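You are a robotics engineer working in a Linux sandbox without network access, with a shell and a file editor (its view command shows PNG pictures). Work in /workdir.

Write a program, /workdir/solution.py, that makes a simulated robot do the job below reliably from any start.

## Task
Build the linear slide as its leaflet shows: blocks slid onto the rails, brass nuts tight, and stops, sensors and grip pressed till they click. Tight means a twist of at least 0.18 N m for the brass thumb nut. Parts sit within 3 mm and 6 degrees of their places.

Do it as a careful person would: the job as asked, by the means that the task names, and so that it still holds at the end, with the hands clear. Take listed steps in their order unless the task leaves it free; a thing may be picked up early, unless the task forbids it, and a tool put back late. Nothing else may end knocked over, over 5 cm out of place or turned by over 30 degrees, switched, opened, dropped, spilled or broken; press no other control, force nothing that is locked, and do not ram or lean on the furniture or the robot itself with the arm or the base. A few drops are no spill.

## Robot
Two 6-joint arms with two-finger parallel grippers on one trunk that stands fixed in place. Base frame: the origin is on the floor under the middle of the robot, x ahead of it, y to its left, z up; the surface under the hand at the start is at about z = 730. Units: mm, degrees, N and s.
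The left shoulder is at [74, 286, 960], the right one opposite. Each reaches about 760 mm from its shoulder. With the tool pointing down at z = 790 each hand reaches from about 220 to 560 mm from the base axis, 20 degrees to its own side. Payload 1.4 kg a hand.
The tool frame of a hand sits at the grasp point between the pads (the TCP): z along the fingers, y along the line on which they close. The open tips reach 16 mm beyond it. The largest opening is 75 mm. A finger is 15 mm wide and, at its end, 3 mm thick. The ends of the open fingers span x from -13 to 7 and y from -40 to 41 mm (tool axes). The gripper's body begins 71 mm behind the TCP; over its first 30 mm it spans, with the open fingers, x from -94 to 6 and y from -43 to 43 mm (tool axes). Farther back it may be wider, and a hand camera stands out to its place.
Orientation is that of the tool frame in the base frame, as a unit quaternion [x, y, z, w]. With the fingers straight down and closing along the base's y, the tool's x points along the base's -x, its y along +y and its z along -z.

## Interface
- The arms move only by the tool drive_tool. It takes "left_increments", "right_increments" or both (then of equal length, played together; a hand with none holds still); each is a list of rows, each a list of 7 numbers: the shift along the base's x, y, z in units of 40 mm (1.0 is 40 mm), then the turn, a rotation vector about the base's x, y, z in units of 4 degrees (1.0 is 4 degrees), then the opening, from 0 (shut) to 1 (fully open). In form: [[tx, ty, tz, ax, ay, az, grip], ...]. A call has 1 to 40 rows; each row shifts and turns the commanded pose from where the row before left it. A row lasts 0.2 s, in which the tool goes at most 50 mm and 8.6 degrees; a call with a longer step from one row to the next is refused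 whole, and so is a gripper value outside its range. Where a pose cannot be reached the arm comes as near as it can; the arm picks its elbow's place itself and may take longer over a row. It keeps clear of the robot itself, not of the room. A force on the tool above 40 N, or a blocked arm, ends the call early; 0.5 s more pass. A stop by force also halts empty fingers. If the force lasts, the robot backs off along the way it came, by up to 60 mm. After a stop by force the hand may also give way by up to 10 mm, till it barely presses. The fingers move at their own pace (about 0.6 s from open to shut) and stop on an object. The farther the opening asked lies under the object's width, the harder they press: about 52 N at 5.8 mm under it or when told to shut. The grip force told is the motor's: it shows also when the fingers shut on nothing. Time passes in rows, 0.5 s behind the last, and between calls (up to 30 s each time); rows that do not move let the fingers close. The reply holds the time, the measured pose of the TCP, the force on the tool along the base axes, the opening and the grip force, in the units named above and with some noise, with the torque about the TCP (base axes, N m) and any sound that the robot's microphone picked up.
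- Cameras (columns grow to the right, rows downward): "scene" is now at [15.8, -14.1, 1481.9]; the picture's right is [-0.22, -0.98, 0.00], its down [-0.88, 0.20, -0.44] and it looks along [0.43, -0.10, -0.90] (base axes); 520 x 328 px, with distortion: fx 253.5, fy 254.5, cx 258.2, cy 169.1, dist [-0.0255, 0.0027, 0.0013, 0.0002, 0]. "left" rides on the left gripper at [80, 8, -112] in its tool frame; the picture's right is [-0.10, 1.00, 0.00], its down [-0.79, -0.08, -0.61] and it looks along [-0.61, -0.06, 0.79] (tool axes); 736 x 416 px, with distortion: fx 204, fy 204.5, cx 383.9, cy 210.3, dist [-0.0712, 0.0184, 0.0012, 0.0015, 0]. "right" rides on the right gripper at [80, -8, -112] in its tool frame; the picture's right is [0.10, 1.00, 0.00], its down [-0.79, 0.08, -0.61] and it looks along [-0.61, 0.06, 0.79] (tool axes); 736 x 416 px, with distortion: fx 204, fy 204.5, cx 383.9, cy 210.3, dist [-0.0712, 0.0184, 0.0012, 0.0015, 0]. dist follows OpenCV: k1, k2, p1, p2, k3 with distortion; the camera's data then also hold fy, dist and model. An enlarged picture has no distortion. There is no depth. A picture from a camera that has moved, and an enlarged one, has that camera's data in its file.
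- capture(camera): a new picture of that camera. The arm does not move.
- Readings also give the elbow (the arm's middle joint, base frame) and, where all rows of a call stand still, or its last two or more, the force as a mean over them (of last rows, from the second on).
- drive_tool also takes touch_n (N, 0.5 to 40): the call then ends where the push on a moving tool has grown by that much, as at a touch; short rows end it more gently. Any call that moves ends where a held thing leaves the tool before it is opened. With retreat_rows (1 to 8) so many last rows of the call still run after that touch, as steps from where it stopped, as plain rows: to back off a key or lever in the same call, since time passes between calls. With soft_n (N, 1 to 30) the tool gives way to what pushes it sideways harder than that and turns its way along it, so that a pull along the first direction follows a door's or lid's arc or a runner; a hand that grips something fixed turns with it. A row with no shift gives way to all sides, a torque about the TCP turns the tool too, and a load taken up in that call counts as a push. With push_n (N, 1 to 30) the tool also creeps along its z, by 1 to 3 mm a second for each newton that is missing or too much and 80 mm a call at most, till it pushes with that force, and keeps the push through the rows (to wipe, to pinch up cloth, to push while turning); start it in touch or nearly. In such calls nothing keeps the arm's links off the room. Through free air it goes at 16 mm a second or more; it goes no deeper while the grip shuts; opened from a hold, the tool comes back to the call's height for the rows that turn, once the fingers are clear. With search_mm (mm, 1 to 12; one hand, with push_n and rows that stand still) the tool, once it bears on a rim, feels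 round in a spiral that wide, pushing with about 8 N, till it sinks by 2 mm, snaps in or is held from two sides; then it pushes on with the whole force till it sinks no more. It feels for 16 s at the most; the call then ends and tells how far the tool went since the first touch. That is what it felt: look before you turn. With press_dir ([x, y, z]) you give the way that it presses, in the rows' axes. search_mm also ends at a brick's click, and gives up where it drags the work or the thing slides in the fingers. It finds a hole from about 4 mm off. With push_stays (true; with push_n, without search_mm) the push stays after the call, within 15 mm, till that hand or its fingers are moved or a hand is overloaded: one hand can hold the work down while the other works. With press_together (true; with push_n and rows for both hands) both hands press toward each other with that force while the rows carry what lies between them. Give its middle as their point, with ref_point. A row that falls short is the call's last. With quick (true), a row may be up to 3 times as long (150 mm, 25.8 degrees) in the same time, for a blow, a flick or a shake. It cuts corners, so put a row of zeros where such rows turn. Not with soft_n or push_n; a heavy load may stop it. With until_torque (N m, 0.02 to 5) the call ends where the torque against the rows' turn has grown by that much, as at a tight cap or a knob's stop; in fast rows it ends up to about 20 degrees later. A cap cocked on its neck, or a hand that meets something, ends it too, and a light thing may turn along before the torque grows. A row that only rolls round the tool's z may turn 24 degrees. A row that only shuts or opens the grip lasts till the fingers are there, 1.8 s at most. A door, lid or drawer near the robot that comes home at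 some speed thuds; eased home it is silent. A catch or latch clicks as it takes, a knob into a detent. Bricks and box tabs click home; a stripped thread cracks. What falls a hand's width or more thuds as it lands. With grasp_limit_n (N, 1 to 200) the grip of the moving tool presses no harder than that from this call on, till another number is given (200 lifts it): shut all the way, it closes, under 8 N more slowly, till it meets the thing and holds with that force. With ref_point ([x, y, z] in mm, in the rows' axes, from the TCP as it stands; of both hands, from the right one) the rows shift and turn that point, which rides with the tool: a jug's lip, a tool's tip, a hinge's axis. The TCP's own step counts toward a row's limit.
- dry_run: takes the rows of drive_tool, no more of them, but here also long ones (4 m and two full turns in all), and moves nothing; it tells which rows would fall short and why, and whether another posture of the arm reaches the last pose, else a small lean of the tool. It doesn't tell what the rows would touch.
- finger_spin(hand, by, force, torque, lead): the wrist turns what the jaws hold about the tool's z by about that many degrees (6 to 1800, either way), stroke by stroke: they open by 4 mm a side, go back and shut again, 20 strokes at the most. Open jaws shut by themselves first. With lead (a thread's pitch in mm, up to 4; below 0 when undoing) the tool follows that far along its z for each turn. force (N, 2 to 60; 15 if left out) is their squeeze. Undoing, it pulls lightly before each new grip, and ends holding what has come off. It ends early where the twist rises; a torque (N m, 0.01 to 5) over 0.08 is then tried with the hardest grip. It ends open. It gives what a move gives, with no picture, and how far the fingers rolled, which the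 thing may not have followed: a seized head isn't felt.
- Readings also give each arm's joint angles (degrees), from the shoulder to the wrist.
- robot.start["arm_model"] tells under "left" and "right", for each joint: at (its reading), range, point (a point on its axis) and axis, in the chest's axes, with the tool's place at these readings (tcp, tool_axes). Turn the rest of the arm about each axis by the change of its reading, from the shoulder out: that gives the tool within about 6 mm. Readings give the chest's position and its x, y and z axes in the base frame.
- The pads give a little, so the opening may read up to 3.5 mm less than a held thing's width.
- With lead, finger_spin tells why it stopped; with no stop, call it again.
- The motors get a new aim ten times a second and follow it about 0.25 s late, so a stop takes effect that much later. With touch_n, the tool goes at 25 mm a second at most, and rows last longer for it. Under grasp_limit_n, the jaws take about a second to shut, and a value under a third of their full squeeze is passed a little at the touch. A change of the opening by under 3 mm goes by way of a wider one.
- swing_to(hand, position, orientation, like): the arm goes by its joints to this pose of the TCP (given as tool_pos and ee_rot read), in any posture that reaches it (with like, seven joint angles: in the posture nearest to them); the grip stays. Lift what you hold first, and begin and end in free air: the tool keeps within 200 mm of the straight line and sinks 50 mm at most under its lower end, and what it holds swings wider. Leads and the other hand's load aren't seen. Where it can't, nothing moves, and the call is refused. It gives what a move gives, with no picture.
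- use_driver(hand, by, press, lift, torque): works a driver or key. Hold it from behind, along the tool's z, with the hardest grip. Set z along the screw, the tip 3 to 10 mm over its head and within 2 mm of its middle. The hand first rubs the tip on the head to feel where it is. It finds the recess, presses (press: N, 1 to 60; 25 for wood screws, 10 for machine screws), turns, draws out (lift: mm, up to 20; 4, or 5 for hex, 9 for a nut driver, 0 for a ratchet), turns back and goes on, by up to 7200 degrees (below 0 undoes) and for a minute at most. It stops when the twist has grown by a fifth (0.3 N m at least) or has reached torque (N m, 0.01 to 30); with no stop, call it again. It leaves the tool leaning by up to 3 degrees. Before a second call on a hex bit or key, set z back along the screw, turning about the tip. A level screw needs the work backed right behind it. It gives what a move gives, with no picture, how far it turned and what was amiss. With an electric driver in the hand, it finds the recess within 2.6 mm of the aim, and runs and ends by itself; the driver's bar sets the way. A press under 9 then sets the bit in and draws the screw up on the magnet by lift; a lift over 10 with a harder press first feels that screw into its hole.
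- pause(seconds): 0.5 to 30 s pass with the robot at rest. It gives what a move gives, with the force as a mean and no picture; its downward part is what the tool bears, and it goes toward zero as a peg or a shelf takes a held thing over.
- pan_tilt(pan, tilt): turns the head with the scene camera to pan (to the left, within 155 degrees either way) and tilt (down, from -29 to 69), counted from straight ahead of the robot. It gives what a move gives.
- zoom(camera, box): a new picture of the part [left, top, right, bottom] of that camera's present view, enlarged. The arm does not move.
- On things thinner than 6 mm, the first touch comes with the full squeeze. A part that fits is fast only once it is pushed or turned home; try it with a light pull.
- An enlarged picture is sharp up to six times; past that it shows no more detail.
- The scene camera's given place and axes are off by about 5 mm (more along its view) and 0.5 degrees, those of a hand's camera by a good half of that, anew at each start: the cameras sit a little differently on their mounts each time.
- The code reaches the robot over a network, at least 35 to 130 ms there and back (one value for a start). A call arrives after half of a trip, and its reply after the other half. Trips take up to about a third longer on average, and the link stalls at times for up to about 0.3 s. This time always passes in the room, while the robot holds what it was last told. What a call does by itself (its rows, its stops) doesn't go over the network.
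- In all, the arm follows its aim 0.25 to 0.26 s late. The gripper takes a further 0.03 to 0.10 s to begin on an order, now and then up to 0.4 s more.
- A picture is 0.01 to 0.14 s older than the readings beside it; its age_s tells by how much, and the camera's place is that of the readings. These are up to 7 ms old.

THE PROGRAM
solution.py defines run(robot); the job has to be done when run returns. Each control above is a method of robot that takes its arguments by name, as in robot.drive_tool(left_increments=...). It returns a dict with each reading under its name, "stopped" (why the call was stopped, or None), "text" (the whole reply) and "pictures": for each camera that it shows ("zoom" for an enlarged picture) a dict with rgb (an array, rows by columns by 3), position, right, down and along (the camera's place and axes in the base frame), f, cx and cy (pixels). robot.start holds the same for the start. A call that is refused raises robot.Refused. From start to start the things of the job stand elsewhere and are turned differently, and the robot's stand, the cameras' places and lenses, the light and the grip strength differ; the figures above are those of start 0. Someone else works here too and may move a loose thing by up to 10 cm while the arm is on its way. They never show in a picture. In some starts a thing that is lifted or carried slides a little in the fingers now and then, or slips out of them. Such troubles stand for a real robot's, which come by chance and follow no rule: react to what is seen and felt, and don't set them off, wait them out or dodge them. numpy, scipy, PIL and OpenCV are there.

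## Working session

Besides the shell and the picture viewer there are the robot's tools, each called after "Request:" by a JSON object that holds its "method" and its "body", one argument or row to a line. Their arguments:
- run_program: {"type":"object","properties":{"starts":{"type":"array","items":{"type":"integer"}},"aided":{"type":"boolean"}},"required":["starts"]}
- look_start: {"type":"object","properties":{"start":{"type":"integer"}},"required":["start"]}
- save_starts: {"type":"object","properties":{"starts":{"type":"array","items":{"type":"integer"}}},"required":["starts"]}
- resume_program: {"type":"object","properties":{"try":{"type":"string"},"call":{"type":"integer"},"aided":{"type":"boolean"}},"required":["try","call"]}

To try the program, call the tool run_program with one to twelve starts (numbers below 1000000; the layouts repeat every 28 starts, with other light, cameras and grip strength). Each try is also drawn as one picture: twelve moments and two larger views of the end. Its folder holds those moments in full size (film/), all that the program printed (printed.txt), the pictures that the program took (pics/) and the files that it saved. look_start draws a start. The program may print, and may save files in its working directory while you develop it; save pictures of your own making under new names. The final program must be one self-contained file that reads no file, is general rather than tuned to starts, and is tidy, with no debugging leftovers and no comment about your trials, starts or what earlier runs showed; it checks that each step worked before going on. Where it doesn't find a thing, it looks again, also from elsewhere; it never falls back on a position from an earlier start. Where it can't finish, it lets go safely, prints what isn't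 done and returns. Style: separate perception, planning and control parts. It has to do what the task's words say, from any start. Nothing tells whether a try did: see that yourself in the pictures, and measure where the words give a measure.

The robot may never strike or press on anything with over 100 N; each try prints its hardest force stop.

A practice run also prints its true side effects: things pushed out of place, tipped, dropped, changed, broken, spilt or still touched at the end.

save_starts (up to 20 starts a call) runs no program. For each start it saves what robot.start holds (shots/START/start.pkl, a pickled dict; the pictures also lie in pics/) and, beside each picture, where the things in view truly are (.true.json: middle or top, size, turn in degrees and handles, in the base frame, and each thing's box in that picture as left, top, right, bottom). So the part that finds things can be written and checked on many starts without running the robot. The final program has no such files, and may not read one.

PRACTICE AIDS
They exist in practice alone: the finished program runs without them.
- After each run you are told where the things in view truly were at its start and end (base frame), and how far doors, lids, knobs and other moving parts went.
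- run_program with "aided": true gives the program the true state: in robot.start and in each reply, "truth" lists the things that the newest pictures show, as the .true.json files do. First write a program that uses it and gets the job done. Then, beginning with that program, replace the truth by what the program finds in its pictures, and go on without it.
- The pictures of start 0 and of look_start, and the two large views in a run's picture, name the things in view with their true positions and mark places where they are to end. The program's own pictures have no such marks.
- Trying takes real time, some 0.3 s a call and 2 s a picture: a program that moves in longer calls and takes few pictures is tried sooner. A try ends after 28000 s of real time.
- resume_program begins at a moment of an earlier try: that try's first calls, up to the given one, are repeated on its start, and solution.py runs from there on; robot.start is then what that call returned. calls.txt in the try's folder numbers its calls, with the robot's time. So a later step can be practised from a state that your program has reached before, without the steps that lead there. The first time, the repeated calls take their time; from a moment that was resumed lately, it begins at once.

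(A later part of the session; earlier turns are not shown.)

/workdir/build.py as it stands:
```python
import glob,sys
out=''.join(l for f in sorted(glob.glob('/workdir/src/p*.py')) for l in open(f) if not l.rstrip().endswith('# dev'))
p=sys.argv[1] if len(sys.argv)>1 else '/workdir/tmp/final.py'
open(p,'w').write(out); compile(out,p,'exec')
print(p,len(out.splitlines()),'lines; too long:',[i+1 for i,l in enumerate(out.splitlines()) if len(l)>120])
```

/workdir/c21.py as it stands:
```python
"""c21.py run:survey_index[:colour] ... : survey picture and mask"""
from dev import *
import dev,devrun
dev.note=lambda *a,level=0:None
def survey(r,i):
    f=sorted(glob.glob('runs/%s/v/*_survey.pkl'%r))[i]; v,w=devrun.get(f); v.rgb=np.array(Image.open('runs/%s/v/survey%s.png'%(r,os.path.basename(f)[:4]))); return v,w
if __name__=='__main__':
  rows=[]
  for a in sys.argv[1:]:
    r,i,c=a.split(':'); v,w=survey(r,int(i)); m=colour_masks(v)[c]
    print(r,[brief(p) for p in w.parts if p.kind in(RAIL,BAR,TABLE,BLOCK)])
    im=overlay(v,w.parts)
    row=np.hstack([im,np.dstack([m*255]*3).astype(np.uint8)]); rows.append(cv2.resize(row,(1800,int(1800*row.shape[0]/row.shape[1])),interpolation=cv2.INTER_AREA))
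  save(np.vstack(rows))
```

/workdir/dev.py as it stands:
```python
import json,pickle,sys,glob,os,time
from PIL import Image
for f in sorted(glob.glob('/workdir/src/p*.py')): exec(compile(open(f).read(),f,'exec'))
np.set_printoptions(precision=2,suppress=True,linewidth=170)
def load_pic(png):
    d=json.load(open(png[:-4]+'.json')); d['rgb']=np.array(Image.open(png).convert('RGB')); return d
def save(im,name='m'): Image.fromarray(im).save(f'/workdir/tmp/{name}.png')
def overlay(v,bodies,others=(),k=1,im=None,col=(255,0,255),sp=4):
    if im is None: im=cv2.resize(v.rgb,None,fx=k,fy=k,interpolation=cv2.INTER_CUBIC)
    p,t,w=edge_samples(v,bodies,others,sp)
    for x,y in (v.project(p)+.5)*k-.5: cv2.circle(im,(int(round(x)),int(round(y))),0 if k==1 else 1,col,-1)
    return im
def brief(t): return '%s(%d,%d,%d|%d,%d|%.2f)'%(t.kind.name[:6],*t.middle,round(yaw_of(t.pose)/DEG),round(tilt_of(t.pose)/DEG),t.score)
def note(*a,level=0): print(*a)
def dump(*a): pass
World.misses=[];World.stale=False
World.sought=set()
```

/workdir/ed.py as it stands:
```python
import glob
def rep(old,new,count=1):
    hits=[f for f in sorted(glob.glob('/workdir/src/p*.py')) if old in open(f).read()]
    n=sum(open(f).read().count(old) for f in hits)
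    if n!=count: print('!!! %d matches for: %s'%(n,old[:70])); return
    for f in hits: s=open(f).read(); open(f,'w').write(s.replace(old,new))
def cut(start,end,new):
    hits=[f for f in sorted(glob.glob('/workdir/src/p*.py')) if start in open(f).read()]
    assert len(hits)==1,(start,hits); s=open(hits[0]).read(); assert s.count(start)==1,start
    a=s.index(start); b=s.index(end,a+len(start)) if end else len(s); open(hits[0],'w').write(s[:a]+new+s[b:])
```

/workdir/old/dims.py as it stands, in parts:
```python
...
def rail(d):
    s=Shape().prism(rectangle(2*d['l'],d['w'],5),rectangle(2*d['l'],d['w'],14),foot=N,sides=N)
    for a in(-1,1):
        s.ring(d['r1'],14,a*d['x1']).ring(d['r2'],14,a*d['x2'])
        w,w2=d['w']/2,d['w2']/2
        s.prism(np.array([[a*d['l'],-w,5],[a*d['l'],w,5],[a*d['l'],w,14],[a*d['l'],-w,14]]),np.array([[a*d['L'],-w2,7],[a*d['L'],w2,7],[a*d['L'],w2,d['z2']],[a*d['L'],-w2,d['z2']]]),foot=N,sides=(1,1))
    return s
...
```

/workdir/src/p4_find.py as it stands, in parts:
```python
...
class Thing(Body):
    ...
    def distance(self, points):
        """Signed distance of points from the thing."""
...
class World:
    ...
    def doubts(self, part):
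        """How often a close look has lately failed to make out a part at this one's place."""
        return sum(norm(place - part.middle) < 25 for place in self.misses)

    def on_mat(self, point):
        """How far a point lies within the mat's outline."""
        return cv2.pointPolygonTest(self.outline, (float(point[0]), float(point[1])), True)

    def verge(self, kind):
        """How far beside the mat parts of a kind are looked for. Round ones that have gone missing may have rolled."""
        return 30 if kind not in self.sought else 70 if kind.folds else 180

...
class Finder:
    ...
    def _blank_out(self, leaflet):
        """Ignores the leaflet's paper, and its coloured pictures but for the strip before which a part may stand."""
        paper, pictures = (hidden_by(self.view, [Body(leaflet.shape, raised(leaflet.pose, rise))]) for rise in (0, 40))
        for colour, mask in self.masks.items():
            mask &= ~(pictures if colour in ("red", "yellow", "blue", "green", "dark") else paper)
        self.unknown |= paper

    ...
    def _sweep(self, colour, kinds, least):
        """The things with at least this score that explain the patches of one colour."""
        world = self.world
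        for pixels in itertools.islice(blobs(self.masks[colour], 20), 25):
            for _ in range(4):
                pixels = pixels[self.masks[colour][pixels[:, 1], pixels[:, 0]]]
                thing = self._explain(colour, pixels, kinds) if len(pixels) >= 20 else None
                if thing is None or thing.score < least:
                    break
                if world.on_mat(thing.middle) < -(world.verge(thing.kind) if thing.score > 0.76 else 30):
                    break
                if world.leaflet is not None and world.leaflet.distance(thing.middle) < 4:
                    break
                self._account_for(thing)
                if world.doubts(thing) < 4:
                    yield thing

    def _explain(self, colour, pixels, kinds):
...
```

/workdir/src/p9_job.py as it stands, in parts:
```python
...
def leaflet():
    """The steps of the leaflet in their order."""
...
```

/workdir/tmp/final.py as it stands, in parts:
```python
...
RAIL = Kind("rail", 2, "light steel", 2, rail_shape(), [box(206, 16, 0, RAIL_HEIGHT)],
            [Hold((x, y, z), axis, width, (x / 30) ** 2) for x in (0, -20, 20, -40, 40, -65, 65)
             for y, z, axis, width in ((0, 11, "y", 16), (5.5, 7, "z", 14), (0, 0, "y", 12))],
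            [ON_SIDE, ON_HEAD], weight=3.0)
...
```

View /workdir/tmp/m.png

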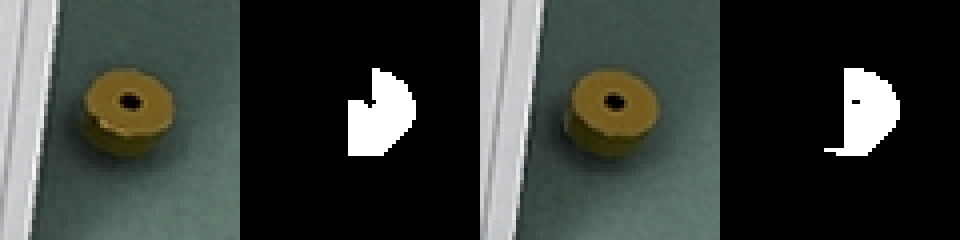

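```bash
cd /workdir && cat c30.py; cat c24.py; cat src/p3_view.py
```

```text
"""c30.py run survey_index kindprefix: loud finder on a recorded survey"""
from c21 import *
import c22
c22.loud()
v,w=survey(sys.argv[1],int(sys.argv[2])); w.parts=w.fitted(); w.misses=[]
F=Finder(v,w,w.things()); ks=[k for k in PART_KINDS if k.name.startswith(sys.argv[3])]; m=F.masks[ks[0].colours[0]].copy()
found=F.find({k:w.missing(k) for k in ks}); print([brief(t) for t in found])
im=overlay(v,found); row=np.hstack([im,np.dstack([m*255]*3).astype(np.uint8)]); save(cv2.resize(row,(1800,int(1800*row.shape[0]/row.shape[1])),interpolation=cv2.INTER_AREA))
"""re-run the finder on recorded surveys and list differences"""
from c21 import *
for r in sys.argv[1:]:
    r,i=(r+':0').split(':')[:2]; v,w=survey(r,int(i)); old=w.loose(); w.parts=w.fitted(); t=time.time()
    new=Finder(v,w,w.things()).find({k:w.missing(k) for k in PART_KINDS})
    same=lambda a,b:a.kind is b.kind and norm(a.middle-b.middle)<4 and abs(tilt_of(a.pose)-tilt_of(b.pose))<.2
    print(r,len(new),'%.0fs'%(time.time()-t),'-',[brief(a) for a in old if not any(same(a,b) for b in new)],'+',[brief(a) for a in new if not any(same(a,b) for b in old)])


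# ---------------------------------------------------------------------------------------------------
# Perception: laying models on pictures
# ---------------------------------------------------------------------------------------------------

class View:
    """A picture with its lens. Camera axes: x to the right, y down, z along the view."""

    def __init__(self, picture):
        self.rgb = np.ascontiguousarray(picture["rgb"], np.uint8)
        self.height, self.width = self.rgb.shape[:2]
        self.focal = np.array([picture["f"], picture.get("fy", picture["f"])], float)
        self.centre = np.array([picture["cx"], picture["cy"]], float)
        dist = picture.get("dist")
        self.dist = np.zeros(5) if dist is None else np.asarray(dist, float)
        u, _, vt = np.linalg.svd(np.column_stack([picture["right"], picture["down"], picture["along"]]))
        self.told = pose(picture["position"], u @ vt)
        self.pose = self.told.copy()
        self._slopes = {}

    def pixels(self, points):
        """Pixels of points given in the camera's frame."""
        xy = points[..., :2] / np.maximum(points[..., 2:], 1.0)
        if self.dist.any():
            k1, k2, p1, p2, k3 = self.dist
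            x, y = xy[..., 0], xy[..., 1]
            r2 = np.minimum(x * x + y * y, 9.0)
            gain = 1 + r2 * (k1 + r2 * (k2 + r2 * k3))
            xy = np.stack([x * gain + 2 * p1 * x * y + p2 * (r2 + 2 * x * x),
                           y * gain + p1 * (r2 + 2 * y * y) + 2 * p2 * x * y], -1)
        return xy * self.focal + self.centre

    def project(self, points):
        return self.pixels(apply(inv(self.pose), points))

    def rays(self, pixels):
        K = np.array([[self.focal[0], 0, self.centre[0]], [0, self.focal[1], self.centre[1]], [0, 0, 1]])
        stop = (cv2.TERM_CRITERIA_COUNT, 30, 0)
        xy = cv2.undistortPointsIter(np.asarray(pixels, float).reshape(-1, 1, 2), K, self.dist, None, None, stop)
        return np.c_[xy.reshape(-1, 2), np.ones(len(xy))] @ self.pose[:3, :3].T

    def on_level(self, pixels, z):
        rays, eye = self.rays(pixels), self.pose[:3, 3]
        return eye + rays * ((z - eye[2]) / rays[:, 2:])

    def scale_at(self, point):
        """Pixels per mm at a point."""
        return self.focal[0] / max((point - self.pose[:3, 3]) @ self.pose[:3, 2], 20.0)

    def inside(self, pixels, border=2):
        return ((pixels[..., 0] >= border) & (pixels[..., 0] <= self.width - 1 - border)
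                & (pixels[..., 1] >= border) & (pixels[..., 1] <= self.height - 1 - border))

    def slopes(self, blur):
        """Gradients of the picture's three channels, scaled so that dark edges count too."""
        if blur not in self._slopes:
            image = cv2.GaussianBlur(self.rgb.astype(np.float32), (0, 0), blur)
            level = cv2.blur(image.mean(2), (9, 9))[..., None]
            image = cv2.transform(image, np.array([[0.33, 0.34, 0.33], [1, -1, 0], [0.4, 0.4, -0.8]], np.float32))
            gain = (blur + 0.5) / 8 / np.sqrt((level + 25) / 125)
            self._slopes[blur] = (cv2.Sobel(image, -1, 1, 0) * gain, cv2.Sobel(image, -1, 0, 1) * gain)
        return self._slopes[blur]

    def contrast(self, pixels, normals, blur):
        """Strength of edges that run across the normals, at an array of pixels for each normal."""
        grid = pixels.astype(np.float32)
        gx, gy = (cv2.remap(g, grid, None, cv2.INTER_LINEAR) for g in self.slopes(blur))
        nx, ny = (normals[:, i, None, None].astype(np.float32) for i in (0, 1))
        across = np.sqrt(np.sum((gx * nx + gy * ny) ** 2, -1))
        lengthwise = np.sqrt(np.sum((gy * nx - gx * ny) ** 2, -1))
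        return np.maximum(across - 0.7 * lengthwise, 0)


class Body:
    """A shape at a pose; its blur is how far its outline may be off when it hides other things."""

    def __init__(self, shape, at, blur=0.7):
        self.shape, self.pose, self.blur = shape, at, blur

    def moved(self, motion):
        return Body(self.shape, motion @ self.pose, self.blur)

    def in_view(self, view):
        local = apply(inv(view.pose) @ self.pose, self.shape.corners)
        pixels = view.pixels(local)
        return local[:, 2].max() > 0 and np.all(pixels.max(0) > 0) and np.all(pixels.min(0) < (view.width, view.height))


def edge_samples(view, bodies, others=(), spacing=3.0):
    """Points, tangents and weights of the bodies' edges that the view should show."""
    rows, owners, eye = [np.zeros((0, 7))], [], view.pose[:3, 3]
    bodies = [body for body in bodies if body.in_view(view)]
    for body in bodies:
        e = body.shape.seen_edges(apply(inv(body.pose), eye))
        points, tangents = apply(body.pose, e[:, :3]), e[:, 3:6] @ body.pose[:3, :3].T
        pixels = view.project(points)
        span = np.linalg.norm(view.project(points + tangents * e[:, 6:7]) - pixels, axis=1)
        span = np.minimum(span, spacing) * (view.inside(pixels, 3) & (unit(points - eye) @ view.pose[:3, 2] > 0.35))
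        keep = np.diff(np.floor(np.r_[0, np.cumsum(span)] / spacing + 1e-6)) > 0
        rows.append(np.column_stack([points, tangents, e[:, 7]])[keep])
        owners += [id(body)] * int(keep.sum())
    rows, owners = np.vstack(rows), np.array(owners)
    for body in [other for other in others if other.in_view(view)] + bodies:
        back = inv(body.pose)
        local, local_eye, own = apply(back, rows[:, :3]), apply(back, eye), owners == id(body)
        hidden = np.zeros(len(rows), bool)
        for chosen, grow in ((own, -0.2), (~own, body.blur)):
            if chosen.any():
                hidden[chosen] = body.shape.hides(local_eye, local[chosen], grow)
        rows, owners = rows[~hidden], owners[~hidden]
    return rows[:, :3], rows[:, 3:6], rows[:, 6]


def image_edges(view, points, tangents):
    pixels = view.project(points)
    along = unit(view.project(points + 0.2 * tangents) - pixels)
    return pixels, np.column_stack([-along[:, 1], along[:, 0]])


def match_edges(view, pixels, normals, reach):
    """For each sample the offsets and the quality of up to three picture edges across it."""
    blur = 0.7 if reach < 9 else 1.3
    step = 0.5 if reach < 5 else 1.0
    steps = np.arange(-reach - step, reach + 1.01 * step, step)
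    value = view.contrast(pixels[:, None] + normals[:, None] * steps[:, None], normals, blur)
    before, mid, after = value[:, :-2], value[:, 1:-1], value[:, 2:]
    peaks = np.where((mid > before) & (mid >= after), mid, 0)
    best = np.argsort(-peaks, 1)[:, :3]
    before, mid, after, peaks = (np.take_along_axis(a, best, 1) for a in (before, mid, after, peaks))
    offsets = steps[1:-1][best] + step * np.clip((after - before) / (2 * (2 * mid - before - after) + 1e-6), -1, 1)
    quality = np.clip((peaks - 1.2) / 4.0, 0, 1) * np.sqrt(peaks / (peaks[:, :1] + 1e-6))
    return offsets, quality


def slack(shift, turn, axes=np.eye(4)):
    """The covariance of a twist, from its spreads in mm and degrees along the axes of a pose."""
    spread = np.r_[np.broadcast_to(shift, 3), np.broadcast_to(turn, 3) * DEG]
    root = np.kron(np.eye(2), axes[:3, :3]) * np.maximum(spread, [1e-3] * 3 + [1e-5] * 3)
    return root @ root.T


FIXED = slack(0.03, 0.01)


def motion_about(point, twist):
    return nudged(pose(point), twist) @ pose(-point)


def pixel_rates(view, points, about):
    """How the points' pixels move with a twist about a point."""
    pixels = view.project(points)
    rate = np.stack([(view.project(points + 0.1 * axis) - pixels) / 0.1 for axis in np.eye(3)], -1)
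    return np.concatenate([rate, np.cross((points - about)[:, None], rate)], -1)


class Fit:
    """A twist about a point that lays edges on a picture, with the share of them that it shows and their number."""

    def __init__(self, about, twist, cov, weights=np.zeros(0), found=np.zeros(0)):
        self.twist, self.cov, self.motion, self.found = twist, cov, motion_about(about, twist), found
        self.count = float(weights.sum())
        self.support = float(weights @ found) / max(self.count, 1)

    def good(self, support=0.6, count=25):
        return self.support >= support and self.count >= count


def align(view, samples, about, cov, twist, reaches):
    """Refines a twist, searching so many pixels to each side of the edges in each round."""
    home, home_tangents, weights = samples
    prior, first = np.linalg.inv(cov), twist
    for reach in reaches:
        pull = prior @ (twist - first * (reach > 2))
        motion = motion_about(about, twist)
        points = apply(motion, home)
        pixels, normals = image_edges(view, points, home_tangents @ motion[:3, :3].T)
        J = np.einsum("ni,nij->nj", normals, pixel_rates(view, points, about + twist[:3]))
        offsets, quality = match_edges(view, pixels, normals, reach)
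        step = np.zeros(6)
        for scale in np.geomspace(reach * 0.8, max(reach * 0.25, 0.7), 5):
            belief = quality / (1 + ((offsets - (J @ step)[:, None]) / scale) ** 2) ** 2
            pick = (np.arange(len(J)), belief.argmax(1))
            w = weights * belief[pick] * 0.25 / scale ** 2
            info = (J.T * w) @ J + prior
            step = np.linalg.solve(info, (J.T * w) @ offsets[pick] - pull)
        twist = twist + step
    close = quality * (np.abs(offsets - (J @ step)[:, None]) < 1.0 + 0.2 * view.scale_at(points.mean(0)))
    return Fit(about, twist, np.linalg.inv(info), weights, np.minimum(2 * close.max(1), 1))


def rival_twists(view, samples, about, cov, fit):
    """Twists that may do better than a fit: they leave the edges that it has found in place, and move the others."""
    points, weights, root = apply(fit.motion, samples[0]), samples[2], np.linalg.cholesky(cov)
    pixels, normals = image_edges(view, points, samples[1] @ fit.motion[:3, :3].T)
    rates = pixel_rates(view, points, about + fit.twist[:3]) @ root
    J = np.einsum("ni,nij->nj", normals, rates)
    kept, missed = weights * fit.found, weights * (1.001 - fit.found)
    for _ in range(3):
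        ways = eigh((J.T * missed) @ J, (J.T * kept) @ J + 3 * np.eye(6))[1]
        kept = weights * fit.found / (1 + (J @ unit(ways[:, -1]) / 0.5) ** 2)
    for way in unit(ways.T[:-3:-1]):
        speed = math.sqrt(missed @ (J @ way) ** 2 / missed.sum())
        amounts = np.linspace(-5.5, 5.5, 2 * int(min(4 * speed, 40)) + 3)
        moved = pixels[:, None] + (rates @ way)[:, None] * amounts[:, None]
        score = (missed + 0.3 * kept) @ np.minimum(view.contrast(moved, normals, 1.3), 8)
        best = amounts[np.argmax(score * (np.abs(amounts) * speed > 2))]
        if abs(best) * speed > 2:
            yield fit.twist + root @ way * best


def improved(view, samples, about, cov, fit):
    """Frees a fit that has stuck with only some of its edges in place."""
    for _ in range(3):
        twists = rival_twists(view, samples, about, cov, fit) if 0.3 < fit.support < 0.94 else ()
        best = max((align(view, samples, about, cov, twist, [4, 2.5, 2]) for twist in twists),
                   key=lambda rival: rival.support, default=fit)
        if best.support < fit.support + 0.025:
            break
        fit = best
    return fit


def likely_shifts(view, samples, spread):
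    """The shifts in pixels, within a covariance, that bring most edges onto edges of the picture."""
    points, tangents, weights = (column[::len(column) // 200 + 1] for column in samples)
    pixels, normals = image_edges(view, points, tangents)
    reach = np.clip(3.2 * np.sqrt(np.diag(spread)), 2, 70)
    step = max(1.5, reach.max() / 16)
    shifts = np.stack(np.meshgrid(*(np.arange(-int(r / step), int(r / step) + 1) * step for r in reach)), -1)
    flat = shifts.reshape(-1, 2)
    score = weights @ np.minimum(view.contrast(pixels[:, None] + flat, normals, 1.3 if step < 2.5 else 2.2), 8)
    score = score * (1 - 0.015 * np.sum(flat @ np.linalg.inv(spread) * flat, 1))
    score = score.reshape(shifts.shape[:2]).astype(np.float32)
    peaks = (score >= cv2.dilate(score, np.ones((3, 3)))) & (score >= min(0.75 * score.max(), score.max()))
    return shifts[peaks][np.argsort(-score[peaks])[:3]]


def locate(view, bodies, others, about, cov):
    """Fits bodies, which move as one by a twist of the given covariance, to a view."""
    samples = edge_samples(view, bodies, others)
    if len(samples[0]) < 8:
        return Fit(about, np.zeros(6), cov)
    rates = pixel_rates(view, samples[0], about)
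    mean = rates.mean(0)
    spread = mean @ cov @ mean.T + 0.3 * np.eye(2)
    gain = cov @ mean.T @ np.linalg.inv(spread)
    rest = math.sqrt(max(np.einsum("nij,jk,nik->", rates, cov - gain @ mean @ cov, rates) / len(rates), 0))
    reaches = [reach for reach in (16, 10, 6) if reach < 3 * rest] + [4, 2.5]
    best = None
    for shift in likely_shifts(view, samples, spread):
        fit = align(view, samples, about, cov, gain @ shift, reaches)
        if best is None or fit.support > best.support + 0.01:
            best = fit
        if best.support > 0.88:
            break
    if norm(mean @ best.twist) > 4:
        points, tangents, weights = edge_samples(view, [body.moved(best.motion) for body in bodies], others)
        if len(points) < 8:
            return Fit(about, np.zeros(6), cov)
        samples = (apply(inv(best.motion), points), tangents @ best.motion[:3, :3], weights)
    return improved(view, samples, about, cov, align(view, samples, about, cov, best.twist, [2.5, 2]))
```

```bash
cd /workdir && cat > tmp/e.py <<'E'
from ed import *
rep('''            mask &= ~(pictures if colour in''','''            mask &= ~(paper & pictures if colour in''')
rep('''                if world.on_mat(thing.middle) < -(world.verge(thing.kind) if thing.score > 0.76 else 30):
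                    break
                if world.leaflet is not None and world.leaflet.distance(thing.middle) < 4:
                    break
''','')
rep('''                if thing is None or thing.score < least:
                    break
''','''                if thing is None or thing.score < least or not self._credible(thing):
                    break
''')
rep('''        world = self.world
        for pixels in itertools.islice''','''        for pixels in itertools.islice''')
rep('''                if world.doubts(thing) < 4:
                    yield thing
''','''                if self.world.doubts(thing) < 4:
                    yield thing

    def _credible(self, thing):
        """Whether a find can be believed where it lies. The mat's rim looks much like a rail."""
        world, within = self.world, self.world.on_mat(thing.middle)
        if world.leaflet is not None and world.leaflet.distance(thing.middle) < 4:
            return False
        if thing.kind is RAIL and thing.score < 0.88:
            return within > 8
        return within > -(world.verge(thing.kind) if thing.score > 0.76 else 30)
''')
E
./P tmp/e.py; ./P c24.py 046_start63:1 046_start65:1 044_start59 044_start62 044_start64 044_start66 044_start67 044_start68 044_start70; cp -r src old/src_047; python build.py; ls tmp/fast tmp/drill tmp/hook.py
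```

```text
046_start63 19 9s - [] + ['nut(676,-305,737|0,0|0.96)']
046_start65 19 12s - [] + []
044_start59 19 8s - [] + []
044_start62 19 7s - [] + []
044_start64 17 8s - [] + []
044_start66 17 7s - [] + []
044_start67 19 10s - [] + []
044_start68 19 7s - [] + []
044_start70 19 9s - [] + []
/workdir/tmp/final.py 3053 lines; too long: []
ls: cannot access 'tmp/fast': No such file or directory
ls: cannot access 'tmp/drill': No such file or directory
ls: cannot access 'tmp/hook.py': No such file or directory
```

```bash
cd /workdir && touch tmp/fast && cmp sol_dev.py solution.py
```

```text
(no output)
```

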